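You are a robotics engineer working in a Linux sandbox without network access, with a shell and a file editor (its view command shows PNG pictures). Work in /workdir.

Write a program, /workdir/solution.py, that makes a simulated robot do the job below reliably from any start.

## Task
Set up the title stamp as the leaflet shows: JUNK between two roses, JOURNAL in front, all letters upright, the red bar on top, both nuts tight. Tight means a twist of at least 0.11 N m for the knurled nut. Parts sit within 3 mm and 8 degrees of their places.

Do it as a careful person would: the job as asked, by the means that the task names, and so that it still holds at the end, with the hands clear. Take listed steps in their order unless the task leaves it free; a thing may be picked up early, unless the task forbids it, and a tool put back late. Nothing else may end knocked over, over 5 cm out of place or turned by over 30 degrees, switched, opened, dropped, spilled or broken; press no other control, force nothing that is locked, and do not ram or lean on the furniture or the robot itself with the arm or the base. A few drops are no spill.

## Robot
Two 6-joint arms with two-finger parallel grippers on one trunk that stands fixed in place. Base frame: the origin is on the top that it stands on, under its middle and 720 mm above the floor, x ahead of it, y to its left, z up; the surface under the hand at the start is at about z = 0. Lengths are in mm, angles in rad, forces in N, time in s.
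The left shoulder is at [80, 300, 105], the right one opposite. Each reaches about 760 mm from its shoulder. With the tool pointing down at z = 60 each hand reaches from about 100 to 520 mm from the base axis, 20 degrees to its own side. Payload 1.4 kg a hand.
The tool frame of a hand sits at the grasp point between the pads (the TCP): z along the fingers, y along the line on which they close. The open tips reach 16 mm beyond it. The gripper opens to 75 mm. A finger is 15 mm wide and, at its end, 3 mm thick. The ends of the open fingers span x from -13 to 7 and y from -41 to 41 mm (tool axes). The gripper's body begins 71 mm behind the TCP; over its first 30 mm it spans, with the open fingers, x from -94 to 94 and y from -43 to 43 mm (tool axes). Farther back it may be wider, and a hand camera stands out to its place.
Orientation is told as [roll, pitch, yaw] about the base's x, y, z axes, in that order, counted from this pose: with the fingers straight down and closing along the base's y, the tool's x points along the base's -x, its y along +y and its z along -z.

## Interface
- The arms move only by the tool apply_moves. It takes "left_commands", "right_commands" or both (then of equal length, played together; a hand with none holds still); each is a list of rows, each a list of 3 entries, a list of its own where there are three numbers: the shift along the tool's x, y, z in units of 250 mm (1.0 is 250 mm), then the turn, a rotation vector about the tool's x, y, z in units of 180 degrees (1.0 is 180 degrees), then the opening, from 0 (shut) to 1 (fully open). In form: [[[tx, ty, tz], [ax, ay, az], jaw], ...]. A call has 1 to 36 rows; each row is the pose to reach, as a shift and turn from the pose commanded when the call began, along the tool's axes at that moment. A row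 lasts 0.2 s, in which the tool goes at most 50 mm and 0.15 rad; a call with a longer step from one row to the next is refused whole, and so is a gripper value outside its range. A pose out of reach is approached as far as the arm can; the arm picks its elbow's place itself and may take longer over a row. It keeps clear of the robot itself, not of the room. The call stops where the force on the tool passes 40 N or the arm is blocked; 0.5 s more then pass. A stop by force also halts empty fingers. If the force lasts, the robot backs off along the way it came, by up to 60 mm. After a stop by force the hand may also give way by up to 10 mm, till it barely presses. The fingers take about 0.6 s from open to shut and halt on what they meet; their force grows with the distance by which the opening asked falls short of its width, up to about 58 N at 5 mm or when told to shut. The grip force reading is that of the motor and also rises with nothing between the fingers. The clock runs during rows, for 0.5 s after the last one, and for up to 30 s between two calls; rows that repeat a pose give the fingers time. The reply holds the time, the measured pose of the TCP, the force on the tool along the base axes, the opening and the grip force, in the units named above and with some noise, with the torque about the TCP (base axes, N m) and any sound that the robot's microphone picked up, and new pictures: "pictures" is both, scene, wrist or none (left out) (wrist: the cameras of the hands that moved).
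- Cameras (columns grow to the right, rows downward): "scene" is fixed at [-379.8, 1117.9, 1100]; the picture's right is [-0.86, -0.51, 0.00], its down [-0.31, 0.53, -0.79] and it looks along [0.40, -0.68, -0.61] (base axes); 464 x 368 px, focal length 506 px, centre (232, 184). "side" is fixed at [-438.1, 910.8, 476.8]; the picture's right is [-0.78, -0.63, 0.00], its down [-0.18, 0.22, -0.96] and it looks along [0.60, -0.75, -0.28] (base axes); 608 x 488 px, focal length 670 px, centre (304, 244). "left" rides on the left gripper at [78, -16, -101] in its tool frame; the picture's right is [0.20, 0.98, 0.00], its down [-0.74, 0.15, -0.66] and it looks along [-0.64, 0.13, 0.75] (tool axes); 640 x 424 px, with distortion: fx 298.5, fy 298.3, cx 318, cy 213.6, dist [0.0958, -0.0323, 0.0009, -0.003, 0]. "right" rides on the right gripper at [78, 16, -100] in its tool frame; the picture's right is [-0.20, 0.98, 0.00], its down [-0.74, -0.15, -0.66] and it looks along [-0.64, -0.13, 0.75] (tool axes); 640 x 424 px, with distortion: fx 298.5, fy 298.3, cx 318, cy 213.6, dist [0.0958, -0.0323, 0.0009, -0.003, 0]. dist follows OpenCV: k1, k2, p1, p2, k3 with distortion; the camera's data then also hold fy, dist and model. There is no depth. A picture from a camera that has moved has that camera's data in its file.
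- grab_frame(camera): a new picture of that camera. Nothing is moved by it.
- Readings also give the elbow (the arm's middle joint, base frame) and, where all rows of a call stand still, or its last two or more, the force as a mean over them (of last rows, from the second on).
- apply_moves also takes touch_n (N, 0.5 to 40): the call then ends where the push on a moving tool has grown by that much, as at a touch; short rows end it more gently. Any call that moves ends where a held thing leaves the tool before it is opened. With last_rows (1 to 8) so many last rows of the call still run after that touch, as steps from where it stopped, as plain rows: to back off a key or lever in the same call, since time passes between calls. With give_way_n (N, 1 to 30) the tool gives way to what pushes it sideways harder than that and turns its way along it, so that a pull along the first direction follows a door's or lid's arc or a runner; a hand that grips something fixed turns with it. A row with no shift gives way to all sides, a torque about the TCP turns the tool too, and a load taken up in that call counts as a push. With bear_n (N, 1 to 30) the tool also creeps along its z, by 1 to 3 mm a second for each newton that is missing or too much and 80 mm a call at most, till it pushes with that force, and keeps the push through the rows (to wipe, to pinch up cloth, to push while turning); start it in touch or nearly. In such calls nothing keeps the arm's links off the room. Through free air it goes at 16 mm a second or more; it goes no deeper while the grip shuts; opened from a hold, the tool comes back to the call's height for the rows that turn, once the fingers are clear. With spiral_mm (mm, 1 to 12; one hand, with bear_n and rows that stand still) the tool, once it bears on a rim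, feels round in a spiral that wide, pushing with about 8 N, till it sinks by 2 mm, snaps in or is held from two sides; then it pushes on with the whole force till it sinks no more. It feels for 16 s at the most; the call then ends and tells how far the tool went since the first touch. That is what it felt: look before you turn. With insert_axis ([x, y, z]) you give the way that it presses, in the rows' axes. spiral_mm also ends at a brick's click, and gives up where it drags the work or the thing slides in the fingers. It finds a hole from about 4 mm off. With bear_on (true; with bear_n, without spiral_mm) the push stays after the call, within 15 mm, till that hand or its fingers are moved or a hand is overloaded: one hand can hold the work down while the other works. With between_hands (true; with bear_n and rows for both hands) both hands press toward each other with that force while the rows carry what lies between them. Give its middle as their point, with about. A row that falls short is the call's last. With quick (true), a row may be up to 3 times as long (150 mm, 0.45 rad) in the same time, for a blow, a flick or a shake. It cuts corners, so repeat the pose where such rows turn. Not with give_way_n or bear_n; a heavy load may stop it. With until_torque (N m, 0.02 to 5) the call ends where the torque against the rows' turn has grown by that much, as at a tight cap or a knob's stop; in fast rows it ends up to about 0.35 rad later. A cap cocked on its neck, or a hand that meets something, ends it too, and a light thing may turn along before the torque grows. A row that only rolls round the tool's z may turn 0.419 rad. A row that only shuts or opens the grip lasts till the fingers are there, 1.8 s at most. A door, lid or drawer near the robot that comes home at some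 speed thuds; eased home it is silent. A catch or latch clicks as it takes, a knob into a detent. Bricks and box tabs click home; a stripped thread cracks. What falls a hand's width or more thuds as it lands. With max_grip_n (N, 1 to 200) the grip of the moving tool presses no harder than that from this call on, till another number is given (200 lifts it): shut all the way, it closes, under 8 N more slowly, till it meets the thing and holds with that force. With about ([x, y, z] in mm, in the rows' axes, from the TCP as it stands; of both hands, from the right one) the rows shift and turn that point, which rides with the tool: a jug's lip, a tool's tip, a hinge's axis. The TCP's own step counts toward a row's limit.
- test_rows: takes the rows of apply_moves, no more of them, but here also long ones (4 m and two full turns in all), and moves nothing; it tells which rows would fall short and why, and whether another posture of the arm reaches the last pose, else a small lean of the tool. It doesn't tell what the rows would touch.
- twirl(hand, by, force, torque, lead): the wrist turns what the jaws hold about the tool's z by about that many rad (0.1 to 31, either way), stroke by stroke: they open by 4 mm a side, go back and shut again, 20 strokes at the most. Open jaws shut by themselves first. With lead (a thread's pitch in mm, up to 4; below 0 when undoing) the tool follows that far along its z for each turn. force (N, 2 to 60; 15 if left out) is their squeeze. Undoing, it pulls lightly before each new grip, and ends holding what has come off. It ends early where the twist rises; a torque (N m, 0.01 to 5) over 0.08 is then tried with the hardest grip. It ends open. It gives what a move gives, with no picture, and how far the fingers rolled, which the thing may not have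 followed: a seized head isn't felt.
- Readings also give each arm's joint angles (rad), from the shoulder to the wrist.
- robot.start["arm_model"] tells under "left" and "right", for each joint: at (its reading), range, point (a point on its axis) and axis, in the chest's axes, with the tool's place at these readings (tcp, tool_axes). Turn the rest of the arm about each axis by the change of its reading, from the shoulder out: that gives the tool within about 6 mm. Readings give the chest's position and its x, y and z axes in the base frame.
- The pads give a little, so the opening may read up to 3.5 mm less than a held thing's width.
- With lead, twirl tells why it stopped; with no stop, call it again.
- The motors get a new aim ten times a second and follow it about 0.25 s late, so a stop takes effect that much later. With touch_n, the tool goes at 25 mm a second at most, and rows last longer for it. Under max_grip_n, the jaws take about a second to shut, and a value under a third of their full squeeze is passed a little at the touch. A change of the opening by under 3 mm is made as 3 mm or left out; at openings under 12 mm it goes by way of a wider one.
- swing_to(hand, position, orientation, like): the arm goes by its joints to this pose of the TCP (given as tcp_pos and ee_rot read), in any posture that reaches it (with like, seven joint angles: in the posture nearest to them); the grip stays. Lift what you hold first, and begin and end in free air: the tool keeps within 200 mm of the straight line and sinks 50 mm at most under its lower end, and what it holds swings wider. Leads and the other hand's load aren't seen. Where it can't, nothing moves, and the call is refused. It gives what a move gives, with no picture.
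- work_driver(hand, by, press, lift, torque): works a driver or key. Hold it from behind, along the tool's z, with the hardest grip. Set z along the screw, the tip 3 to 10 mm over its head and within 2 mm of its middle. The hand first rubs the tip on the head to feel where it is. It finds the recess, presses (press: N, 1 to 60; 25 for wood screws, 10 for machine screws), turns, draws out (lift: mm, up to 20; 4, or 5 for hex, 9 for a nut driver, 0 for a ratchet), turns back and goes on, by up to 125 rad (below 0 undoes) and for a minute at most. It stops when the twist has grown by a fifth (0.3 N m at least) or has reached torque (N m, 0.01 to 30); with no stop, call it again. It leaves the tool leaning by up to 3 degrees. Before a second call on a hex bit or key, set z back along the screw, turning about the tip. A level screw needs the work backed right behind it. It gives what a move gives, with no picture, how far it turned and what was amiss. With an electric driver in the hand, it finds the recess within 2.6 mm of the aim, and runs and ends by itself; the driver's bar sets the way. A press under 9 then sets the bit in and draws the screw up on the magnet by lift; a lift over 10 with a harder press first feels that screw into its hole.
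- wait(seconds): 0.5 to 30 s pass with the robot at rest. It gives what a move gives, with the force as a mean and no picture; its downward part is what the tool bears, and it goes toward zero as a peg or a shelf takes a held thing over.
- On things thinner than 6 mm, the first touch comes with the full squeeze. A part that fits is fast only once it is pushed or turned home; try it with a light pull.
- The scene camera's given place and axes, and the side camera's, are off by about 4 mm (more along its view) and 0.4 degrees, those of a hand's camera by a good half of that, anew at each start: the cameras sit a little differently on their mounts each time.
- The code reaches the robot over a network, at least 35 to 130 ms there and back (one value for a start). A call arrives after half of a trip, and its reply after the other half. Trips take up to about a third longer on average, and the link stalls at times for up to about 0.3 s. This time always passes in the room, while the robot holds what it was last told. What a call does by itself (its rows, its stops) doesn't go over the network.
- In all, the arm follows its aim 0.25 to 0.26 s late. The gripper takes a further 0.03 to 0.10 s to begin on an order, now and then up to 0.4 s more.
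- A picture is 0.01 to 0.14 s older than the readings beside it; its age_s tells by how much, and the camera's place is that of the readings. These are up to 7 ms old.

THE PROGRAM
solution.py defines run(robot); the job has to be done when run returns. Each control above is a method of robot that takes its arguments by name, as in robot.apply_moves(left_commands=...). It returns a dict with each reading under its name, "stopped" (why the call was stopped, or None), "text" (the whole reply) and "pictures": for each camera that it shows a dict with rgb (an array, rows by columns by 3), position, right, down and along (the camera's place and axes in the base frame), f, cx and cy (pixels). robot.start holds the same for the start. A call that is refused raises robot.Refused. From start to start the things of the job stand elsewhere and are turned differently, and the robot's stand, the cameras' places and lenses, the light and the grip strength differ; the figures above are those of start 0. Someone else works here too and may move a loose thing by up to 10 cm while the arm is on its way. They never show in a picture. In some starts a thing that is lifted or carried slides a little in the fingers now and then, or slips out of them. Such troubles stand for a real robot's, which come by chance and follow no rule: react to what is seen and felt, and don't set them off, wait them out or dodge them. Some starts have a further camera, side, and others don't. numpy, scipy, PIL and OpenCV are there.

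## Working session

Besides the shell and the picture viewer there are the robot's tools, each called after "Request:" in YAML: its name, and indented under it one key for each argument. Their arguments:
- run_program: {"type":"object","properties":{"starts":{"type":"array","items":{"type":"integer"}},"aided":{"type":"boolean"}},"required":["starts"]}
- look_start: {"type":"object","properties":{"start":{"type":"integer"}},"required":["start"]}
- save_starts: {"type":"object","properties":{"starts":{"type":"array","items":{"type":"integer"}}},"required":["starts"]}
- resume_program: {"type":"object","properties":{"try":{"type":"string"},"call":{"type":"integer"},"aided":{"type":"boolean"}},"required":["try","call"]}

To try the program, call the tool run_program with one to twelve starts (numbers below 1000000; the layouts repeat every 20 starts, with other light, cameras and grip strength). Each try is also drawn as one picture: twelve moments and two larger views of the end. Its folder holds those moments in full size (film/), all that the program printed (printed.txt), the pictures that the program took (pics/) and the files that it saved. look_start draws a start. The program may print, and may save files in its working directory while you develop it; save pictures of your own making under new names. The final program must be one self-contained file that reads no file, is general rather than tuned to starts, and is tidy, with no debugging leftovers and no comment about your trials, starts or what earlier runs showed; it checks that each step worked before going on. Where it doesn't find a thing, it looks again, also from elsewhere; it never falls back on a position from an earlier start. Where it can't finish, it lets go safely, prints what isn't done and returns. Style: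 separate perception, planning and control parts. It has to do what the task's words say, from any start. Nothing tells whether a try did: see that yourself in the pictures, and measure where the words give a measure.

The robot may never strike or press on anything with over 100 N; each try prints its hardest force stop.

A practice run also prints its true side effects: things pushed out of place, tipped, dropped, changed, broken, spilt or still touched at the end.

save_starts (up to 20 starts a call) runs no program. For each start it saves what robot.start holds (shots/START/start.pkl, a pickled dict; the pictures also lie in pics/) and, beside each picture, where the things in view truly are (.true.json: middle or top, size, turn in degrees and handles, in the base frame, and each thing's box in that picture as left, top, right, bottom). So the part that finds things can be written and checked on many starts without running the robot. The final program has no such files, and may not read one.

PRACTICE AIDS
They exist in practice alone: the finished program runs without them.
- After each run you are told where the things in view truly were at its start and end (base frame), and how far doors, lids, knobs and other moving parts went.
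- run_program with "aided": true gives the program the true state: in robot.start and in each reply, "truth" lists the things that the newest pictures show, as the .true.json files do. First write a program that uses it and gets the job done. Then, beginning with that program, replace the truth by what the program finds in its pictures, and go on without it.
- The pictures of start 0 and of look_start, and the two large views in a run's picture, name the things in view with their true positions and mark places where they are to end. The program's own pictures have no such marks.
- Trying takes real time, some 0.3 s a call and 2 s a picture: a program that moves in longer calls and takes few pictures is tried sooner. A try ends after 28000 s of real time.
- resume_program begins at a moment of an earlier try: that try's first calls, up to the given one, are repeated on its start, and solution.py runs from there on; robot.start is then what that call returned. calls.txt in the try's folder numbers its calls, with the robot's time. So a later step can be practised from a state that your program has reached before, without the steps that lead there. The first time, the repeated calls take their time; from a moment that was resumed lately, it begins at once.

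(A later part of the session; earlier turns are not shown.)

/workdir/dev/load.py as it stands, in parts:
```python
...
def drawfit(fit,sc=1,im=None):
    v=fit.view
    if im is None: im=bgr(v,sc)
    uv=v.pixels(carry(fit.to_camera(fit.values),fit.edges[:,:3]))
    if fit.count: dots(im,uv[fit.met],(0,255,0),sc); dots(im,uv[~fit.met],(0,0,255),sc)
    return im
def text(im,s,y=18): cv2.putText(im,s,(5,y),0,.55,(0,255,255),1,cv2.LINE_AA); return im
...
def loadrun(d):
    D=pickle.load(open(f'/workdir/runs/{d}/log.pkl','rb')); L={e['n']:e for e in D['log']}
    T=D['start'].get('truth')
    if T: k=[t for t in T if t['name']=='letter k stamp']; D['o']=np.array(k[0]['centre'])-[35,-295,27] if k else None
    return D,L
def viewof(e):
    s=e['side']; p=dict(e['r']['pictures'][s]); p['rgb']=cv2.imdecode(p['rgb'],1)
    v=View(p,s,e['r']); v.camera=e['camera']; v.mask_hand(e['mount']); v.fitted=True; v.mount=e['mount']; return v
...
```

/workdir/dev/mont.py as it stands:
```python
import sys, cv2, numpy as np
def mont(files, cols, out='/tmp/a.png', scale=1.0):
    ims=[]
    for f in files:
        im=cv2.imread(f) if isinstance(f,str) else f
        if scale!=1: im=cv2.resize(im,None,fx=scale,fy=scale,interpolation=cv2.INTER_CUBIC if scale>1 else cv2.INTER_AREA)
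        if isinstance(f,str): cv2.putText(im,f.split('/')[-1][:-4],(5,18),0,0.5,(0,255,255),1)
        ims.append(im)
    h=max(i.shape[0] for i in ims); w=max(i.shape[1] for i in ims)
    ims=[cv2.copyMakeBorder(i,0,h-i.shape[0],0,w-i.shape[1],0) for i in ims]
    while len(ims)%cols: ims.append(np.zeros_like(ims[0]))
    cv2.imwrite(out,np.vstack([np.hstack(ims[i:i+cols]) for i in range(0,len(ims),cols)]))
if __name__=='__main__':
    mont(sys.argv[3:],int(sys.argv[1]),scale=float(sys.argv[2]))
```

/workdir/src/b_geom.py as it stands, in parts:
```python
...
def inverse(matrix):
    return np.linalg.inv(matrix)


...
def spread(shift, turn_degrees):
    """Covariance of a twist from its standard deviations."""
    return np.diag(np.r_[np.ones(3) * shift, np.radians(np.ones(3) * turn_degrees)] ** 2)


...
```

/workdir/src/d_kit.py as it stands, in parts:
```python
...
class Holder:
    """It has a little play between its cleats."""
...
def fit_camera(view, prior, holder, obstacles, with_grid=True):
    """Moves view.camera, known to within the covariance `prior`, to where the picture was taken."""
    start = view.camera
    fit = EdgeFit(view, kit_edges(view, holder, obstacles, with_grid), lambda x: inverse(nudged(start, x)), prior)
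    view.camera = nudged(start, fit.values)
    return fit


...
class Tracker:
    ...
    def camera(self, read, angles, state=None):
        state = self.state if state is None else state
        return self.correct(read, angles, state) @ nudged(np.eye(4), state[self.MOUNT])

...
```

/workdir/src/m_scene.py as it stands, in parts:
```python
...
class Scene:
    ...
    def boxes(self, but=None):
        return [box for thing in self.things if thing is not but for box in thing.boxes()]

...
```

View /tmp/a.png

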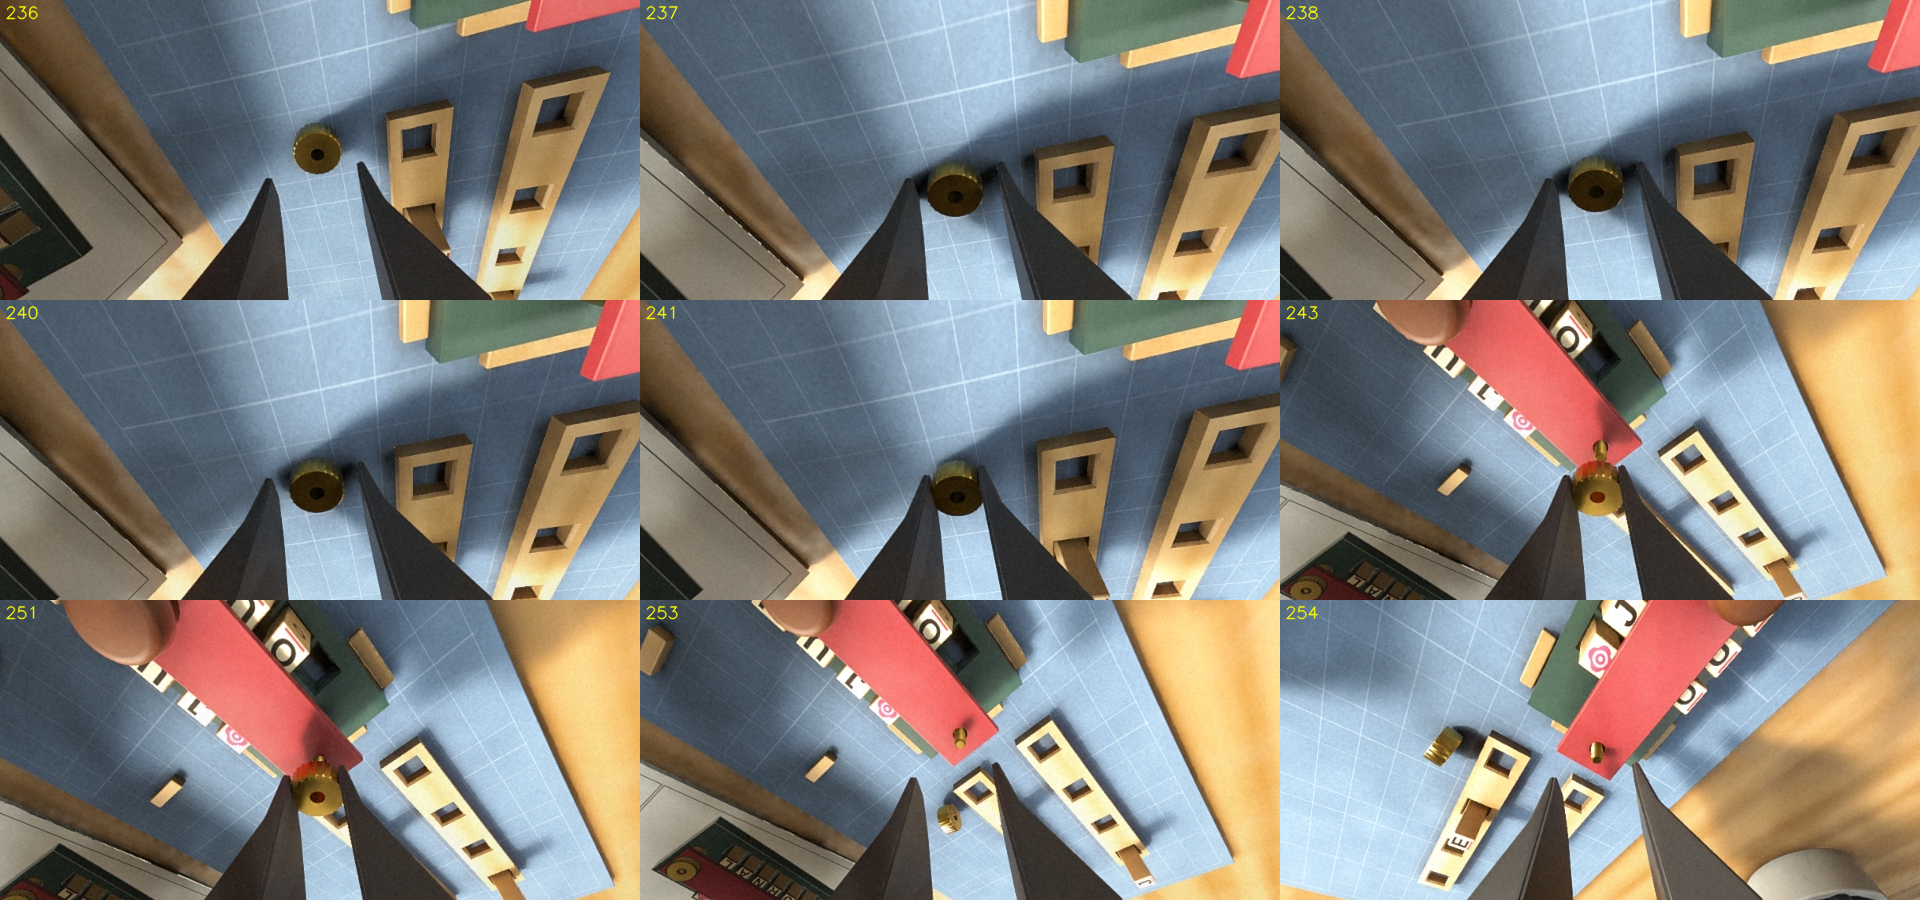

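```bash
cd /workdir; cat > /tmp/t19.py <<'EOF'
# scan truth for jumps of things not held, and in-hand slides
exec(open('/workdir/dev/load.py').read())
for d in sys.argv[1:]:
    D,L=loadrun(d); o=D['o']; last={}; print('==',d,'o',o)
    for t in D['start']['truth']: last[t['name']]=(0,np.array(t['centre'],float)-o,t.get('tilt'))
    held_since={}
    for n,e in L.items():
        T=e['r'].get('truth') or []
        for t in T:
            c=np.array(t['centre'],float)-o; k=t['name']
            if k in last and np.linalg.norm(c-last[k][1])>3:
                near=min(np.linalg.norm(L[m]['tool'][:3,3]-last[k][1]) for m in range(max(1,last[k][0]),n+1) if m in L and 'tool' in L[m])
                if near>50: print(n,k,last[k],'->',c,t.get('tilt'),'near',round(near))
            last[k]=(n,c,t.get('tilt'))
EOF
python3 /tmp/t19.py 013_start{0,1,2,3,4,6}; python3 - <<'EOF'
import pickle
D=pickle.load(open('/workdir/runs/013_start1/log.pkl','rb'))
for t in D['start']['truth']: print(t)
EOF
```

```text
== 013_start0 o [275.  30.   0.]
1 rose stamp (0, array([ -25., -195.,   27.]), 0) -> [ 35. 295.  27.] 0 near 442
1 letter j stamp (0, array([ -25., -245.,   27.]), 0) -> [-25. 295.  27.] 0 near 477
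1 letter u stamp (0, array([ 35., 145.,  27.]), 0) -> [ -25. -295.   27.] 0 near 267
1 letter n stamp (0, array([ 35., 245.,  27.]), 0) -> [-25. 195.  27.] 0 near 297
1 rose stamp (1, array([ 35., 295.,  27.]), 0) -> [ -25. -195.   27.] 0 near 323
1 letter j stamp (1, array([-25., 295.,  27.]), 0) -> [ -25. -245.   27.] 0 near 369
1 letter u stamp (1, array([ -25., -295.,   27.]), 0) -> [ 35. 145.  27.] 0 near 516
1 letter n stamp (1, array([-25., 195.,  27.]), 0) -> [ 35. 245.  27.] 0 near 330
1 knurled nut (0, array([ 105., -156.,   12.]), 0) -> [105. 156.  12.] 0 near 342
1 knurled nut (1, array([105., 156.,  12.]), 0) -> [ 105. -156.   12.] 0 near 220
2 rose stamp (1, array([ -25., -195.,   27.]), 0) -> [ 35. 295.  27.] 0 near 442
2 letter j stamp (1, array([ -25., -245.,   27.]), 0) -> [-25. 295.  27.] 0 near 477
2 letter u stamp (1, array([ 35., 145.,  27.]), 0) -> [ -25. -295.   27.] 0 near 200
2 letter n stamp (1, array([ 35., 245.,  27.]), 0) -> [-25. 195.  27.] 0 near 148
2 rose stamp (2, array([ 35., 295.,  27.]), 0) -> [ -25. -195.   27.] 0 near 143
2 letter j stamp (2, array([-25., 295.,  27.]), 0) -> [ -25. -245.   27.] 0 near 116
2 letter u stamp (2, array([ -25., -295.,   27.]), 0) -> [ 35. 145.  27.] 0 near 592
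2 letter n stamp (2, array([-25., 195.,  27.]), 0) -> [ 35. 245.  27.] 0 near 147
2 knurled nut (1, array([ 105., -156.,   12.]), 0) -> [105. 156.  12.] 0 near 342
2 knurled nut (2, array([105., 156.,  12.]), 0) -> [ 105. -156.   12.] 0 near 240
3 rose stamp (2, array([ -25., -195.,   27.]), 0) -> [ 35. 295.  27.] 0 near 331
3 letter j stamp (2, array([ -25., -245.,   27.]), 0) -> [-25. 295.  27.] 0 near 348
3 letter u stamp (2, array([ 35., 145.,  27.]), 0) -> [ -25. -295.   27.] 0 near 200
3 letter n stamp (2, array([ 35., 245.,  27.]), 0) -> [-25. 195.  27.] 0 near 148
3 rose stamp (3, array([ 35., 295.,  27.]), 0) -> [ -25. -195.   27.] 0 near 484
3 letter j stamp (3, array([-25., 295.,  27.]), 0) -> [ -25. -245.   27.] 0 near 516
3 letter u stamp (3, array([ -25., -295.,   27.]), 0) -> [ 35. 145.  27.] 0 near 370
3 letter n stamp (3, array([-25., 195.,  27.]), 0) -> [ 35. 245.  27.] 0 near 442
3 knurled nut (2, array([ 105., -156.,   12.]), 0) -> [105. 156.  12.] 0 near 220
3 knurled nut (3, array([105., 156.,  12.]), 0) -> [ 105. -156.   12.] 0 near 342
4 rose stamp (3, array([ -25., -195.,   27.]), 0) -> [ 35. 295.  27.] 0 near 111
4 letter j stamp (3, array([ -25., -245.,   27.]), 0) -> [-25. 295.  27.] 0 near 107
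4 letter u stamp (3, array([ 35., 145.,  27.]), 0) -> [ -25. -295.   27.] 0 near 368
4 letter n stamp (3, array([ 35., 245.,  27.]), 0) -> [-25. 195.  27.] 0 near 443
4 rose stamp (4, array([ 35., 295.,  27.]), 0) -> [ -25. -195.   27.] 0 near 534
4 letter j stamp (4, array([-25., 295.,  27.]), 0) -> [ -25. -245.   27.] 0 near 533
4 letter u stamp (4, array([ -25., -295.,   27.]), 0) -> [ 35. 145.  27.] 0 near 125
4 letter n stamp (4, array([-25., 195.,  27.]), 0) -> [ 35. 245.  27.] 0 near 436
4 knurled nut (3, array([ 105., -156.,   12.]), 0) -> [105. 156.  12.] 0 near 175
4 knurled nut (4, array([105., 156.,  12.]), 0) -> [ 105. -156.   12.] 0 near 416
5 rose stamp (4, array([ -25., -195.,   27.]), 0) -> [ 35. 295.  27.] 0 near 111
5 letter j stamp (4, array([ -25., -245.,   27.]), 0) -> [-25. 295.  27.] 0 near 107
5 letter u stamp (4, array([ 35., 145.,  27.]), 0) -> [ -25. -295.   27.] 0 near 303
5 letter n stamp (4, array([ 35., 245.,  27.]), 0) -> [-25. 195.  27.] 0 near 396
5 rose stamp (5, array([ 35., 295.,  27.]), 0) -> [ -25. -195.   27.] 0 near 444
5 letter j stamp (5, array([-25., 295.,  27.]), 0) -> [ -25. -245.   27.] 0 near 457
5 letter u stamp (5, array([ -25., -295.,   27.]), 0) -> [ 35. 145.  27.] 0 near 231
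5 letter n stamp (5, array([-25., 195.,  27.]), 0) -> [ 35. 245.  27.] 0 near 365
5 knurled nut (4, array([ 105., -156.,   12.]), 0) -> [105. 156.  12.] 0 near 120
5 knurled nut (5, array([105., 156.,  12.]), 0) -> [ 105. -156.   12.] 0 near 311
6 rose stamp (5, array([ -25., -195.,   27.]), 0) -> [ 35. 295.  27.] 0 near 175
6 letter j stamp (5, array([ -25., -245.,   27.]), 0) -> [-25. 295.  27.] 0 near 150
6 letter u stamp (5, array([ 35., 145.,  27.]), 0) -> [ -25. -295.   27.] 0 near 303
6 letter n stamp (5, array([ 35., 245.,  27.]), 0) -> [-25. 195.  27.] 0 near 396
6 rose stamp (6, array([ 35., 295.,  27.]), 0) -> [ -25. -195.   27.] 0 near 653
6 letter j stamp (6, array([-25., 295.,  27.]), 0) -> [ -25. -245.   27.] 0 near 649
6 letter u stamp (6, array([ -25., -295.,   27.]), 0) -> [ 35. 145.  27.] 0 near 123
6 letter n stamp (6, array([-25., 195.,  27.]), 0) -> [ 35. 245.  27.] 0 near 551
6 knurled nut (5, array([ 105., -156.,   12.]), 0) -> [105. 156.  12.] 0 near 120
6 knurled nut (6, array([105., 156.,  12.]), 0) -> [ 105. -156.   12.] 0 near 536
7 rose stamp (6, array([ -25., -195.,   27.]), 0) -> [ 35. 295.  27.] 0 near 187
7 letter j stamp (6, array([ -25., -245.,   27.]), 0) -> [-25. 295.  27.] 0 near 150
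7 letter u stamp (6, array([ 35., 145.,  27.]), 0) -> [ -25. -295.   27.] 0 near 188
7 letter n stamp (6, array([ 35., 245.,  27.]), 0) -> [-25. 195.  27.] 0 near 272
7 rose stamp (7, array([ 35., 295.,  27.]), 0) -> [ -25. -195.   27.] 0 near 317
7 letter j stamp (7, array([-25., 295.,  27.]), 0) -> [ -25. -245.   27.] 0 near 334
7 letter u stamp (7, array([ -25., -295.,   27.]), 0) -> [ 35. 145.  27.] 0 near 339
7 letter n stamp (7, array([-25., 195.,  27.]), 0) -> [ 35. 245.  27.] 0 near 252
7 knurled nut (6, array([ 105., -156.,   12.]), 0) -> [105. 156.  12.] 0 near 198
7 knurled nut (7, array([105., 156.,  12.]), 0) -> [ 105. -156.   12.] 0 near 194
8 rose stamp (7, array([ -25., -195.,   27.]), 0) -> [ 35. 295.  27.] 0 near 255
8 letter j stamp (7, array([ -25., -245.,   27.]), 0) -> [-25. 295.  27.] 0 near 296
8 letter u stamp (7, array([ 35., 145.,  27.]), 0) -> [ -25. -295.   27.] 0 near 123
8 letter n stamp (7, array([ 35., 245.,  27.]), 0) -> [-25. 195.  27.] 0 near 167
8 rose stamp (8, array([ 35., 295.,  27.]), 0) -> [ -25. -195.   27.] 0 near 205
8 letter j stamp (8, array([-25., 295.,  27.]), 0) -> [ -25. -245.   27.] 0 near 231
8 letter u stamp (8, array([ -25., -295.,   27.]), 0) -> [ 35. 145.  27.] 0 near 455
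8 letter n stamp (8, array([-25., 195.,  27.]), 0) -> [ 35. 245.  27.] 0 near 175
8 knurled nut (7, array([ 105., -156.,   12.]), 0) -> [105. 156.  12.] 0 near 198
8 knurled nut (8, array([105., 156.,  12.]), 0) -> [ 105. -156.   12.] 0 near 120
9 rose stamp (8, array([ -25., -195.,   27.]), 0) -> [ 35. 295.  27.] 0 near 364
9 letter j stamp (8, array([ -25., -245.,   27.]), 0) -> [-25. 295.  27.] 0 near 409
9 letter u stamp (8, array([ 35., 145.,  27.]), 0) -> [ -25. -295.   27.] 0 near 123
9 letter n stamp (8, array([ 35., 245.,  27.]), 0) -> [-25. 195.  27.] 0 near 113
9 rose stamp (9, array([ 35., 295.,  27.]), 0) -> [ -25. -195.   27.] 0 near 132
9 letter j stamp (9, array([-25., 295.,  27.]), 0) -> [ -25. -245.   27.] 0 near 127
9 letter u stamp (9, array([ -25., -295.,   27.]), 0) -> [ 35. 145.  27.] 0 near 531
9 letter n stamp (9, array([-25., 195.,  27.]), 0) -> [ 35. 245.  27.] 0 near 110
9 knurled nut (8, array([ 105., -156.,   12.]), 0) -> [105. 156.  12.] 0 near 309
9 knurled nut (9, array([105., 156.,  12.]), 0) -> [ 105. -156.   12.] 0 near 176
10 rose stamp (9, array([ -25., -195.,   27.]), 0) -> [ 35. 295.  27.] 0 near 433
10 letter j stamp (9, array([ -25., -245.,   27.]), 0) -> [-25. 295.  27.] 0 near 482
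10 letter u stamp (9, array([ 35., 145.,  27.]), 0) -> [ -25. -295.   27.] 0 near 137
10 letter n stamp (9, array([ 35., 245.,  27.]), 0) -> [-25. 195.  27.] 0 near 113
10 rose stamp (10, array([ 35., 295.,  27.]), 0) -> [ -25. -195.   27.] 0 near 143
10 letter j stamp (10, array([-25., 295.,  27.]), 0) -> [ -25. -245.   27.] 0 near 117
10 letter u stamp (10, array([ -25., -295.,   27.]), 0) -> [ 35. 145.  27.] 0 near 592
10 letter n stamp (10, array([-25., 195.,  27.]), 0) -> [ 35. 245.  27.] 0 near 147
10 knurled nut (9, array([ 105., -156.,   12.]), 0) -> [105. 156.  12.] 0 near 414
10 knurled nut (10, array([105., 156.,  12.]), 0) -> [ 105. -156.   12.] 0 near 241
11 rose stamp (10, array([ -25., -195.,   27.]), 0) -> [ 35. 295.  27.] 0 near 52
11 letter j stamp (10, array([ -25., -245.,   27.]), 0) -> [-25. 295.  27.] 0 near 72
11 letter u stamp (10, array([ 35., 145.,  27.]), 0) -> [ -25. -295.   27.] 0 near 200
11 letter n stamp (10, array([ 35., 245.,  27.]), 0) -> [-25. 195.  27.] 0 near 149
11 rose stamp (11, array([ 35., 295.,  27.]), 0) -> [ -25. -195.   27.] 0 near 497
11 letter j stamp (11, array([-25., 295.,  27.]), 0) -> [ -25. -245.   27.] 0 near 493
11 letter u stamp (11, array([ -25., -295.,   27.]), 0) -> [ 35. 145.  27.] 0 near 113
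11 letter n stamp (11, array([-25., 195.,  27.]), 0) -> [ 35. 245.  27.] 0 near 393
11 knurled nut (10, array([ 105., -156.,   12.]), 0) -> [105. 156.  12.] 0 near 160
11 knurled nut (11, array([105., 156.,  12.]), 0) -> [ 105. -156.   12.] 0 near 383
12 rose stamp (11, array([ -25., -195.,   27.]), 0) -> [ 35. 295.  27.] 0 near 52
12 letter j stamp (11, array([ -25., -245.,   27.]), 0) -> [-25. 295.  27.] 0 near 72
12 letter u stamp (11, array([ 35., 145.,  27.]), 0) -> [ -25. -295.   27.] 0 near 350
12 letter n stamp (11, array([ 35., 245.,  27.]), 0) -> [-25. 195.  27.] 0 near 448
12 rose stamp (12, array([ 35., 295.,  27.]), 0) -> [ -25. -195.   27.] 0 near 497
12 letter j stamp (12, array([-25., 295.,  27.]), 0) -> [ -25. -245.   27.] 0 near 493
12 letter u stamp (12, array([ -25., -295.,   27.]), 0) -> [ 35. 145.  27.] 0 near 113
12 letter n stamp (12, array([-25., 195.,  27.]), 0) -> [ 35. 245.  27.] 0 near 393
12 knurled nut (11, array([ 105., -156.,   12.]), 0) -> [105. 156.  12.] 0 near 157
12 knurled nut (12, array([105., 156.,  12.]), 0) -> [ 105. -156.   12.] 0 near 382
13 letter j stamp (12, array([ -25., -245.,   27.]), 0) -> [-25. 295.  27.] 0 near 57
13 letter u stamp (12, array([ 35., 145.,  27.]), 0) -> [ -25. -295.   27.] 0 near 349
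13 letter n stamp (12, array([ 35., 245.,  27.]), 0) -> [-25. 195.  27.] 0 near 447
13 rose stamp (13, array([ 35., 295.,  27.]), 0) -> [ -25. -195.   27.] 0 near 497
13 letter j stamp (13, array([-25., 295.,  27.]), 0) -> [ -25. -245.   27.] 0 near 492
13 letter u stamp (13, array([ -25., -295.,   27.]), 0) -> [ 35. 145.  27.] 0 near 103
13 letter n stamp (13, array([-25., 195.,  27.]), 0) -> [ 35. 245.  27.] 0 near 392
13 knurled nut (12, array([ 105., -156.,   12.]), 0) -> [105. 156.  12.] 0 near 149
13 knurled nut (13, array([105., 156.,  12.]), 0) -> [ 105. -156.   12.] 0 near 380
14 letter j stamp (13, array([ -25., -245.,   27.]), 0) -> [-25. 295.  27.] 0 near 56
14 letter u stamp (13, array([ 35., 145.,  27.]), 0) -> [ -25. -295.   27.] 0 near 347
14 letter n stamp (13, array([ 35., 245.,  27.]), 0) -> [-25. 195.  27.] 0 near 446
14 rose stamp (14, array([ 35., 295.,  27.]), 0) -> [ -25. -195.   27.] 0 near 495
14 letter j stamp (14, array([-25., 295.,  27.]), 0) -> [ -25. -245.   27.] 0 near 491
14 letter u stamp (14, array([ -25., -295.,   27.]), 0) -> [ 35. 145.  27.] 0 near 103
14 letter n stamp (14, array([-25., 195.,  27.]), 0) -> [ 35. 245.  27.] 0 near 391
14 knurled nut (13, array([ 105., -156.,   12.]), 0) -> [105. 156.  12.] 0 near 147
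14 knurled nut (14, array([105., 156.,  12.]), 0) -> [ 105. -156.   12.] 0 near 379
15 letter j stamp (14, array([ -25., -245.,   27.]), 0) -> [-25. 295.  27.] 0 near 55
15 letter u stamp (14, array([ 35., 145.,  27.]), 0) -> [ -25. -295.   27.] 0 near 347
15 letter n stamp (14, array([ 35., 245.,  27.]), 0) -> [-25. 195.  27.] 0 near 446
15 rose stamp (15, array([ 35., 295.,  27.]), 0) -> [ -25. -195.   27.] 0 near 495
15 letter j stamp (15, array([-25., 295.,  27.]), 0) -> [ -25. -245.   27.] 0 near 491
15 letter u stamp (15, array([ -25., -295.,   27.]), 0) -> [ 35. 145.  27.] 0 near 103
15 letter n stamp (15, array([-25., 195.,  27.]), 0) -> [ 35. 245.  27.] 0 near 391
15 knurled nut (14, array([ 105., -156.,   12.]), 0) -> [105. 156.  12.] 0 near 146
15 knurled nut (15, array([105., 156.,  12.]), 0) -> [ 105. -156.   12.] 0 near 379
16 letter j stamp (15, array([ -25., -245.,   27.]), 0) -> [-25. 295.  27.] 0 near 55
16 letter u stamp (15, array([ 35., 145.,  27.]), 0) -> [ -25. -295.   27.] 0 near 347
16 letter n stamp (15, array([ 35., 245.,  27.]), 0) -> [-25. 195.  27.] 0 near 446
16 rose stamp (16, array([ 35., 295.,  27.]), 0) -> [ -24. -194.   75.] 0 near 500
16 letter j stamp (16, array([-25., 295.,  27.]), 0) -> [ -25. -245.   27.] 0 near 496
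16 letter u stamp (16, array([ -25., -295.,   27.]), 0) -> [ 35. 145.  27.] 0 near 124
16 letter n stamp (16, array([-25., 195.,  27.]), 0) -> [ 35. 245.  27.] 0 near 397
16 knurled nut (15, array([ 105., -156.,   12.]), 0) -> [105. 156.  12.] 0 near 146
16 knurled nut (16, array([105., 156.,  12.]), 0) -> [ 105. -156.   12.] 0 near 386
17 letter j stamp (16, array([ -25., -245.,   27.]), 0) -> [-25. 295.  27.] 0 near 88
17 letter u stamp (16, array([ 35., 145.,  27.]), 0) -> [ -25. -295.   27.] 0 near 130
17 letter n stamp (16, array([ 35., 245.,  27.]), 0) -> [-25. 195.  27.] 0 near 220
17 rose stamp (17, array([ 35., 295.,  27.]), 0) -> [26. 44. 76.] 1 near 267
17 letter j stamp (17, array([-25., 295.,  27.]), 0) -> [ -25. -245.   27.] 0 near 272
17 letter u stamp (17, array([ -25., -295.,   27.]), 0) -> [ 35. 145.  27.] 0 near 345
17 letter n stamp (17, array([-25., 195.,  27.]), 0) -> [ 35. 245.  27.] 0 near 181
17 knurled nut (16, array([ 105., -156.,   12.]), 0) -> [105. 156.  12.] 0 near 165
17 knurled nut (17, array([105., 156.,  12.]), 0) -> [ 105. -156.   12.] 0 near 167
18 letter j stamp (17, array([ -25., -245.,   27.]), 0) -> [-25. 295.  27.] 0 near 297
18 letter u stamp (17, array([ 35., 145.,  27.]), 0) -> [ -25. -295.   27.] 0 near 128
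18 letter n stamp (17, array([ 35., 245.,  27.]), 0) -> [-25. 195.  27.] 0 near 217
18 rose stamp (18, array([ 35., 295.,  27.]), 0) -> [23. 47. 76.] 1 near 264
18 letter j stamp (18, array([-25., 295.,  27.]), 0) -> [ -25. -245.   27.] 0 near 268
18 letter u stamp (18, array([ -25., -295.,   27.]), 0) -> [ 35. 145.  27.] 0 near 347
18 letter n stamp (18, array([-25., 195.,  27.]), 0) -> [ 35. 245.  27.] 0 near 177
18 knurled nut (17, array([ 105., -156.,   12.]), 0) -> [105. 156.  12.] 0 near 228
18 knurled nut (18, array([105., 156.,  12.]), 0) -> [ 105. -156.   12.] 0 near 167
19 letter j stamp (18, array([ -25., -245.,   27.]), 0) -> [-25. 295.  27.] 0 near 292
19 letter u stamp (18, array([ 35., 145.,  27.]), 0) -> [ -25. -295.   27.] 0 near 113
19 letter n stamp (18, array([ 35., 245.,  27.]), 0) -> [-25. 195.  27.] 0 near 209
19 rose stamp (19, array([ 35., 295.,  27.]), 0) -> [19. 46. 44.] 1 near 258
19 letter j stamp (19, array([-25., 295.,  27.]), 0) -> [ -25. -245.   27.] 0 near 261
< truncated lines 181-25356 >
...19.  27.] 0 near 91
342 knurled nut (342, array([ 69., 151.,  17.]), 90) -> [  0. -83.  60.] 0 near 252
343 rose stamp (342, array([ 21., -48.,  27.]), 0) -> [21. 47. 27.] 0 near 61
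343 letter j stamp (342, array([21., 28., 27.]), 0) -> [-25. 295.  27.] 0 near 122
343 letter u stamp (342, array([21.,  9., 27.]), 0) -> [-21.  19.  27.] 0 near 105
343 letter n stamp (342, array([-21., -19.,  27.]), 0) -> [ 21. -10.  27.] 0 near 83
343 rose stamp (343, array([21., 47., 27.]), 0) -> [ 21. -48.  27.] 0 near 140
343 letter j stamp (343, array([-25., 295.,  27.]), 0) -> [21. 28. 27.] 0 near 382
343 letter u stamp (343, array([-21.,  19.,  27.]), 0) -> [21.  9. 27.] 0 near 115
343 letter n stamp (343, array([ 21., -10.,  27.]), 0) -> [-21. -20.  27.] 0 near 89
343 knurled nut (343, array([ 69., 151.,  17.]), 90) -> [  1. -83.  59.] 0 near 250
344 rose stamp (343, array([ 21., -48.,  27.]), 0) -> [21. 47. 27.] 0 near 61
344 letter j stamp (343, array([21., 28., 27.]), 0) -> [-25. 295.  27.] 0 near 122
344 letter u stamp (343, array([21.,  9., 27.]), 0) -> [-21.  19.  27.] 0 near 105
344 letter n stamp (343, array([-21., -20.,  27.]), 0) -> [ 21. -10.  27.] 0 near 82
344 rose stamp (344, array([21., 47., 27.]), 0) -> [ 21. -48.  27.] 0 near 140
344 letter j stamp (344, array([-25., 295.,  27.]), 0) -> [21. 28. 27.] 0 near 383
344 letter u stamp (344, array([-21.,  19.,  27.]), 0) -> [21.  9. 27.] 0 near 115
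344 letter n stamp (344, array([ 21., -10.,  27.]), 0) -> [-21. -20.  27.] 0 near 89
344 knurled nut (344, array([ 69., 151.,  17.]), 90) -> [  1. -83.  59.] 0 near 250
345 rose stamp (344, array([ 21., -48.,  27.]), 0) -> [21. 47. 27.] 0 near 61
345 letter j stamp (344, array([21., 28., 27.]), 0) -> [-25. 295.  27.] 0 near 121
345 letter u stamp (344, array([21.,  9., 27.]), 0) -> [-21.  19.  27.] 0 near 105
345 letter n stamp (344, array([-21., -20.,  27.]), 0) -> [ 21. -10.  27.] 0 near 80
345 rose stamp (345, array([21., 47., 27.]), 0) -> [ 21. -48.  27.] 0 near 139
345 letter j stamp (345, array([-25., 295.,  27.]), 0) -> [21. 28. 27.] 0 near 381
345 letter u stamp (345, array([-21.,  19.,  27.]), 0) -> [21.  9. 27.] 0 near 113
345 letter n stamp (345, array([ 21., -10.,  27.]), 0) -> [-21. -20.  27.] 0 near 88
345 knurled nut (345, array([ 69., 151.,  17.]), 90) -> [  1. -83.  59.] 0 near 250
346 rose stamp (345, array([ 21., -48.,  27.]), 0) -> [21. 47. 27.] 0 near 61
346 letter j stamp (345, array([21., 28., 27.]), 0) -> [-25. 295.  27.] 0 near 121
346 letter u stamp (345, array([21.,  9., 27.]), 0) -> [-21.  19.  27.] 0 near 105
346 letter n stamp (345, array([-21., -20.,  27.]), 0) -> [ 21. -10.  27.] 0 near 80
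346 rose stamp (346, array([21., 47., 27.]), 0) -> [ 21. -48.  27.] 0 near 142
346 letter j stamp (346, array([-25., 295.,  27.]), 0) -> [21. 28. 27.] 0 near 384
346 letter u stamp (346, array([-21.,  19.,  27.]), 0) -> [21.  9. 27.] 0 near 116
346 letter n stamp (346, array([ 21., -10.,  27.]), 0) -> [-21. -20.  27.] 0 near 91
346 knurled nut (346, array([ 69., 151.,  17.]), 90) -> [  0. -83.  59.] 0 near 252
347 rose stamp (346, array([ 21., -48.,  27.]), 0) -> [21. 47. 27.] 0 near 61
347 letter j stamp (346, array([21., 28., 27.]), 0) -> [-25. 295.  27.] 0 near 122
347 letter u stamp (346, array([21.,  9., 27.]), 0) -> [-21.  19.  27.] 0 near 105
347 letter n stamp (346, array([-21., -20.,  27.]), 0) -> [ 21. -10.  27.] 0 near 82
347 rose stamp (347, array([21., 47., 27.]), 0) -> [ 21. -48.  27.] 0 near 140
347 letter j stamp (347, array([-25., 295.,  27.]), 0) -> [21. 28. 27.] 0 near 383
347 letter u stamp (347, array([-21.,  19.,  27.]), 0) -> [21.  9. 27.] 0 near 115
347 letter n stamp (347, array([ 21., -10.,  27.]), 0) -> [-21. -20.  27.] 0 near 88
347 knurled nut (347, array([ 69., 151.,  17.]), 90) -> [  1. -83.  59.] 0 near 250
348 rose stamp (347, array([ 21., -48.,  27.]), 0) -> [21. 47. 27.] 0 near 61
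348 letter j stamp (347, array([21., 28., 27.]), 0) -> [-25. 295.  27.] 0 near 122
348 letter u stamp (347, array([21.,  9., 27.]), 0) -> [-21.  19.  27.] 0 near 105
348 letter n stamp (347, array([-21., -20.,  27.]), 0) -> [ 21. -10.  27.] 0 near 82
348 rose stamp (348, array([21., 47., 27.]), 0) -> [ 21. -48.  27.] 0 near 140
348 letter j stamp (348, array([-25., 295.,  27.]), 0) -> [21. 28. 27.] 0 near 383
348 letter u stamp (348, array([-21.,  19.,  27.]), 0) -> [21.  9. 27.] 0 near 116
348 letter n stamp (348, array([ 21., -10.,  27.]), 0) -> [-21. -20.  27.] 0 near 89
348 knurled nut (348, array([ 69., 151.,  17.]), 90) -> [  1. -83.  59.] 0 near 250
349 rose stamp (348, array([ 21., -48.,  27.]), 0) -> [21. 47. 27.] 0 near 61
349 letter j stamp (348, array([21., 28., 27.]), 0) -> [-25. 295.  27.] 0 near 122
349 letter u stamp (348, array([21.,  9., 27.]), 0) -> [-21.  19.  27.] 0 near 105
349 letter n stamp (348, array([-21., -20.,  27.]), 0) -> [ 21. -10.  27.] 0 near 81
349 rose stamp (349, array([21., 47., 27.]), 0) -> [ 21. -48.  27.] 0 near 139
349 letter j stamp (349, array([-25., 295.,  27.]), 0) -> [21. 28. 27.] 0 near 382
349 letter u stamp (349, array([-21.,  19.,  27.]), 0) -> [21.  9. 27.] 0 near 114
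349 letter n stamp (349, array([ 21., -10.,  27.]), 0) -> [-21. -20.  27.] 0 near 89
349 knurled nut (349, array([ 69., 151.,  17.]), 90) -> [  1. -83.  59.] 0 near 250
350 rose stamp (349, array([ 21., -48.,  27.]), 0) -> [21. 47. 27.] 0 near 61
350 letter j stamp (349, array([21., 28., 27.]), 0) -> [-25. 295.  27.] 0 near 122
350 letter u stamp (349, array([21.,  9., 27.]), 0) -> [-21.  19.  27.] 0 near 105
350 letter n stamp (349, array([-21., -20.,  27.]), 0) -> [ 21. -10.  27.] 0 near 81
350 rose stamp (350, array([21., 47., 27.]), 0) -> [ 21. -48.  27.] 0 near 141
350 letter j stamp (350, array([-25., 295.,  27.]), 0) -> [21. 28. 27.] 0 near 384
350 letter u stamp (350, array([-21.,  19.,  27.]), 0) -> [21.  9. 27.] 0 near 116
350 letter n stamp (350, array([ 21., -10.,  27.]), 0) -> [-21. -20.  27.] 0 near 90
350 knurled nut (350, array([ 69., 151.,  17.]), 90) -> [  0. -83.  59.] 0 near 252
351 rose stamp (350, array([ 21., -48.,  27.]), 0) -> [21. 47. 27.] 0 near 61
351 letter j stamp (350, array([21., 28., 27.]), 0) -> [-25. 295.  27.] 0 near 123
351 letter u stamp (350, array([21.,  9., 27.]), 0) -> [-21.  19.  27.] 0 near 106
351 letter n stamp (350, array([-21., -20.,  27.]), 0) -> [ 21. -10.  27.] 0 near 82
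351 rose stamp (351, array([21., 47., 27.]), 0) -> [ 21. -48.  27.] 0 near 140
351 letter j stamp (351, array([-25., 295.,  27.]), 0) -> [21. 28. 27.] 0 near 383
351 letter u stamp (351, array([-21.,  19.,  27.]), 0) -> [21.  9. 27.] 0 near 115
351 letter n stamp (351, array([ 21., -10.,  27.]), 0) -> [-21. -20.  27.] 0 near 89
351 knurled nut (351, array([ 69., 151.,  17.]), 90) -> [  0. -83.  59.] 0 near 251
352 rose stamp (351, array([ 21., -48.,  27.]), 0) -> [21. 47. 27.] 0 near 61
352 letter j stamp (351, array([21., 28., 27.]), 0) -> [-25. 295.  27.] 0 near 123
352 letter u stamp (351, array([21.,  9., 27.]), 0) -> [-21.  19.  27.] 0 near 105
352 letter n stamp (351, array([-21., -20.,  27.]), 0) -> [ 21. -10.  27.] 0 near 81
352 rose stamp (352, array([21., 47., 27.]), 0) -> [ 21. -48.  27.] 0 near 140
352 letter j stamp (352, array([-25., 295.,  27.]), 0) -> [21. 28. 27.] 0 near 383
352 letter u stamp (352, array([-21.,  19.,  27.]), 0) -> [21.  9. 27.] 0 near 115
352 letter n stamp (352, array([ 21., -10.,  27.]), 0) -> [-21. -20.  27.] 0 near 89
352 knurled nut (352, array([ 69., 151.,  17.]), 90) -> [  0. -83.  59.] 0 near 251
353 rose stamp (352, array([ 21., -48.,  27.]), 0) -> [21. 47. 27.] 0 near 61
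353 letter j stamp (352, array([21., 28., 27.]), 0) -> [-25. 295.  27.] 0 near 122
353 letter u stamp (352, array([21.,  9., 27.]), 0) -> [-21.  19.  27.] 0 near 105
353 letter n stamp (352, array([-21., -20.,  27.]), 0) -> [ 21. -10.  27.] 0 near 81
353 rose stamp (353, array([21., 47., 27.]), 0) -> [ 21. -48.  27.] 0 near 140
353 letter j stamp (353, array([-25., 295.,  27.]), 0) -> [21. 28. 27.] 0 near 382
353 letter u stamp (353, array([-21.,  19.,  27.]), 0) -> [21.  9. 27.] 0 near 114
353 letter n stamp (353, array([ 21., -10.,  27.]), 0) -> [-21. -20.  27.] 0 near 89
353 knurled nut (353, array([ 69., 151.,  17.]), 90) -> [  0. -83.  59.] 0 near 251
354 rose stamp (353, array([ 21., -48.,  27.]), 0) -> [21. 47. 27.] 0 near 61
354 letter j stamp (353, array([21., 28., 27.]), 0) -> [-25. 295.  27.] 0 near 122
354 letter u stamp (353, array([21.,  9., 27.]), 0) -> [-21.  19.  27.] 0 near 105
354 letter n stamp (353, array([-21., -20.,  27.]), 0) -> [ 21. -10.  27.] 0 near 81
354 rose stamp (354, array([21., 47., 27.]), 0) -> [ 21. -48.  27.] 0 near 142
354 letter j stamp (354, array([-25., 295.,  27.]), 0) -> [21. 28. 27.] 0 near 385
354 letter u stamp (354, array([-21.,  19.,  27.]), 0) -> [21.  9. 27.] 0 near 117
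354 letter n stamp (354, array([ 21., -10.,  27.]), 0) -> [-21. -20.  27.] 0 near 90
354 knurled nut (354, array([ 69., 151.,  17.]), 90) -> [  0. -83.  59.] 0 near 252
355 rose stamp (354, array([ 21., -48.,  27.]), 0) -> [21. 47. 27.] 0 near 61
355 letter j stamp (354, array([21., 28., 27.]), 0) -> [-25. 295.  27.] 0 near 122
355 letter u stamp (354, array([21.,  9., 27.]), 0) -> [-21.  19.  27.] 0 near 105
355 letter n stamp (354, array([-21., -20.,  27.]), 0) -> [ 21. -10.  27.] 0 near 81
355 rose stamp (355, array([21., 47., 27.]), 0) -> [ 21. -48.  27.] 0 near 140
355 letter j stamp (355, array([-25., 295.,  27.]), 0) -> [21. 28. 27.] 0 near 382
355 letter u stamp (355, array([-21.,  19.,  27.]), 0) -> [21.  9. 27.] 0 near 114
355 letter n stamp (355, array([ 21., -10.,  27.]), 0) -> [-21. -20.  27.] 0 near 89
355 knurled nut (355, array([ 69., 151.,  17.]), 90) -> [  0. -83.  59.] 0 near 250
356 rose stamp (355, array([ 21., -48.,  27.]), 0) -> [21. 47. 27.] 0 near 61
356 letter j stamp (355, array([21., 28., 27.]), 0) -> [-25. 295.  27.] 0 near 122
356 letter u stamp (355, array([21.,  9., 27.]), 0) -> [-21.  19.  27.] 0 near 105
356 letter n stamp (355, array([-21., -20.,  27.]), 0) -> [ 21. -10.  27.] 0 near 81
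356 rose stamp (356, array([21., 47., 27.]), 0) -> [ 21. -48.  27.] 0 near 140
356 letter j stamp (356, array([-25., 295.,  27.]), 0) -> [21. 28. 27.] 0 near 382
356 letter u stamp (356, array([-21.,  19.,  27.]), 0) -> [21.  9. 27.] 0 near 114
356 letter n stamp (356, array([ 21., -10.,  27.]), 0) -> [-21. -20.  27.] 0 near 89
356 knurled nut (356, array([ 69., 151.,  17.]), 90) -> [  0. -83.  59.] 0 near 250
357 rose stamp (356, array([ 21., -48.,  27.]), 0) -> [21. 47. 27.] 0 near 61
357 letter j stamp (356, array([21., 28., 27.]), 0) -> [-25. 295.  27.] 0 near 121
357 letter u stamp (356, array([21.,  9., 27.]), 0) -> [-21.  19.  27.] 0 near 104
357 letter n stamp (356, array([-21., -20.,  27.]), 0) -> [ 21. -10.  27.] 0 near 81
357 rose stamp (357, array([21., 47., 27.]), 0) -> [ 21. -48.  27.] 0 near 139
357 letter j stamp (357, array([-25., 295.,  27.]), 0) -> [21. 28. 27.] 0 near 381
357 letter u stamp (357, array([-21.,  19.,  27.]), 0) -> [21.  9. 27.] 0 near 113
357 letter n stamp (357, array([ 21., -10.,  27.]), 0) -> [-21. -20.  27.] 0 near 88
357 knurled nut (357, array([ 69., 151.,  17.]), 90) -> [  0. -83.  59.] 0 near 249
358 rose stamp (357, array([ 21., -48.,  27.]), 0) -> [21. 47. 27.] 0 near 61
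358 letter j stamp (357, array([21., 28., 27.]), 0) -> [-25. 295.  27.] 0 near 121
358 letter u stamp (357, array([21.,  9., 27.]), 0) -> [-21.  19.  27.] 0 near 104
358 letter n stamp (357, array([-21., -20.,  27.]), 0) -> [ 21. -10.  27.] 0 near 81
358 rose stamp (358, array([21., 47., 27.]), 0) -> [ 21. -48.  27.] 0 near 150
358 letter j stamp (358, array([-25., 295.,  27.]), 0) -> [21. 28. 27.] 0 near 385
358 letter u stamp (358, array([-21.,  19.,  27.]), 0) -> [21.  9. 27.] 0 near 127
358 letter n stamp (358, array([ 21., -10.,  27.]), 0) -> [-21. -20.  27.] 0 near 104
358 knurled nut (358, array([ 69., 151.,  17.]), 90) -> [  0. -83.  59.] 0 near 256
359 rose stamp (358, array([ 21., -48.,  27.]), 0) -> [21. 47. 27.] 0 near 83
359 letter j stamp (358, array([21., 28., 27.]), 0) -> [-25. 295.  27.] 0 near 134
359 letter u stamp (358, array([21.,  9., 27.]), 0) -> [-21.  19.  27.] 0 near 118
359 letter n stamp (358, array([-21., -20.,  27.]), 0) -> [ 21. -10.  27.] 0 near 99
359 rose stamp (359, array([21., 47., 27.]), 0) -> [ 21. -48.  27.] 0 near 273
359 letter j stamp (359, array([-25., 295.,  27.]), 0) -> [21. 28. 27.] 0 near 495
359 letter u stamp (359, array([-21.,  19.,  27.]), 0) -> [21.  9. 27.] 0 near 238
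359 letter n stamp (359, array([ 21., -10.,  27.]), 0) -> [-21. -20.  27.] 0 near 226
359 knurled nut (359, array([ 69., 151.,  17.]), 90) -> [  0. -83.  59.] 0 near 383
{'name': 'rose stamp', 'centre': [310.0, 325.0, 27.0], 'size': [14.0, 14.0, 42.0], 'yaw': -90.0, 'tilt': 0, 'foot_top_z': [6.0, 48.0]}
{'name': 'letter j stamp', 'centre': [250.0, 325.0, 27.0], 'size': [14.0, 14.0, 42.0], 'yaw': -90.0, 'tilt': 0, 'foot_top_z': [6.0, 48.0]}
{'name': 'letter u stamp', 'centre': [250.0, -265.0, 27.0], 'size': [14.0, 14.0, 42.0], 'yaw': 0.0, 'tilt': 0, 'foot_top_z': [6.0, 48.0]}
{'name': 'letter n stamp', 'centre': [250.0, 225.0, 27.0], 'size': [14.0, 14.0, 42.0], 'yaw': 0.0, 'tilt': 0, 'foot_top_z': [6.0, 48.0]}
{'name': 'letter k stamp', 'centre': [310.0, -265.0, 27.0], 'size': [14.0, 14.0, 42.0], 'yaw': -90.0, 'tilt': 0, 'foot_top_z': [6.0, 48.0]}
{'name': 'rose stamp', 'centre': [250.0, -165.0, 27.0], 'size': [14.0, 14.0, 42.0], 'yaw': -180.0, 'tilt': 0, 'foot_top_z': [6.0, 48.0]}
{'name': 'letter j stamp', 'centre': [250.0, -215.0, 27.0], 'size': [14.0, 14.0, 42.0], 'yaw': -90.0, 'tilt': 0, 'foot_top_z': [6.0, 48.0]}
{'name': 'letter o stamp', 'centre': [250.0, 275.0, 27.0], 'size': [14.0, 14.0, 42.0], 'yaw': -90.0, 'tilt': 0, 'foot_top_z': [6.0, 48.0]}
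{'name': 'letter u stamp', 'centre': [310.0, 175.0, 27.0], 'size': [14.0, 14.0, 42.0], 'yaw': -180.0, 'tilt': 0, 'foot_top_z': [6.0, 48.0]}
{'name': 'letter r stamp', 'centre': [310.0, -115.0, 27.0], 'size': [14.0, 14.0, 42.0], 'yaw': -90.0, 'tilt': 0, 'foot_top_z': [6.0, 48.0]}
{'name': 'letter n stamp', 'centre': [310.0, 275.0, 27.0], 'size': [14.0, 14.0, 42.0], 'yaw': 0.0, 'tilt': 0, 'foot_top_z': [6.0, 48.0]}
{'name': 'letter a stamp', 'centre': [250.0, 175.0, 27.0], 'size': [14.0, 14.0, 42.0], 'yaw': -90.0, 'tilt': 0, 'foot_top_z': [6.0, 48.0]}
{'name': 'letter l stamp', 'centre': [310.0, -165.0, 27.0], 'size': [14.0, 14.0, 42.0], 'yaw': -90.0, 'tilt': 0, 'foot_top_z': [6.0, 48.0]}
{'name': 'pressure bar', 'centre': [385.0, 30.0, 31.0], 'size': [190.0, 34.0, 34.0], 'yaw': -90.0, 'tilt': 0, 'foot_top_z': [14.0, 48.0]}
{'name': 'knurled nut', 'centre': [380.0, 186.0, 12.0], 'size': [24.0, 24.0, 11.0], 'yaw': -90.0, 'tilt': 0, 'foot_top_z': [6.0, 17.0]}
{'name': 'knurled nut', 'centre': [380.0, -126.0, 12.0], 'size': [24.0, 24.0, 11.0], 'yaw': -90.0, 'tilt': 0, 'foot_top_z': [6.0, 17.0]}
```

```bash
cd /workdir; cat > /tmp/t20.py <<'EOF'
# refit camera and draw
exec(open('/workdir/dev/load.py').read())
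def things_of(e):
    out=[]
    for t in e['things']:
        o={'Stamp':Stamp,'Bar':Bar,'Nut':Nut}[t['cls']].__new__({'Stamp':Stamp,'Bar':Bar,'Nut':Nut}[t['cls']]); o.__dict__.update(t); out.append(o)
    return out
if __name__=='__main__':
  D,L=loadrun(sys.argv[1]); ims=[]
  for n in map(int,sys.argv[2:]):
    e=L[n]; v=viewof(e); h=Holder(); h.pose=e['holder']; c0=v.camera
    fit=fit_camera(v,spread(1.5,0.5),h,[b for t in things_of(e) for b in t.boxes()])
    print(n,(c0@inverse(e['mount']))[:3,3],(v.camera@inverse(e['mount']))[:3,3],fit.count,round(fit.support,2),np.sqrt(np.diag(fit.covariance))[:3], e['r'][e['side']+'_tcp_pos'])
    ims.append(text(drawfit(fit,1.5)[:510],str(n)))
  mont(ims,2)
EOF
python3 /tmp/t20.py 013_start6 236 237 238 239 240 241
```

```text
236 [ 86.39 140.77  52.52] [ 86.4  140.79  52.52] 207 0.88 [0.15 0.12 0.11] [365.1, 17.2, 55.4]
237 [ 84.56 138.39  22.37] [ 84.57 138.39  22.38] 152 0.94 [0.13 0.11 0.1 ] [363.3, 15.7, 25.5]
238 [ 85.23 139.59  23.93] [ 85.23 139.59  23.93] 156 0.95 [0.13 0.11 0.1 ] [363.2, 16.7, 27.3]
239 [ 84.33 136.65  24.15] [ 84.34 136.66  24.15] 148 0.92 [0.13 0.11 0.1 ] [363.2, 13.7, 27.3]
240 [ 85.19 137.66  25.6 ] [ 85.19 137.66  25.6 ] 153 0.92 [0.13 0.11 0.1 ] [363.7, 14.7, 28.6]
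241 [ 86.61 139.25  27.56] [ 86.61 139.25  27.56] 158 0.94 [0.14 0.12 0.11] [365.3, 15.9, 30.5]
```

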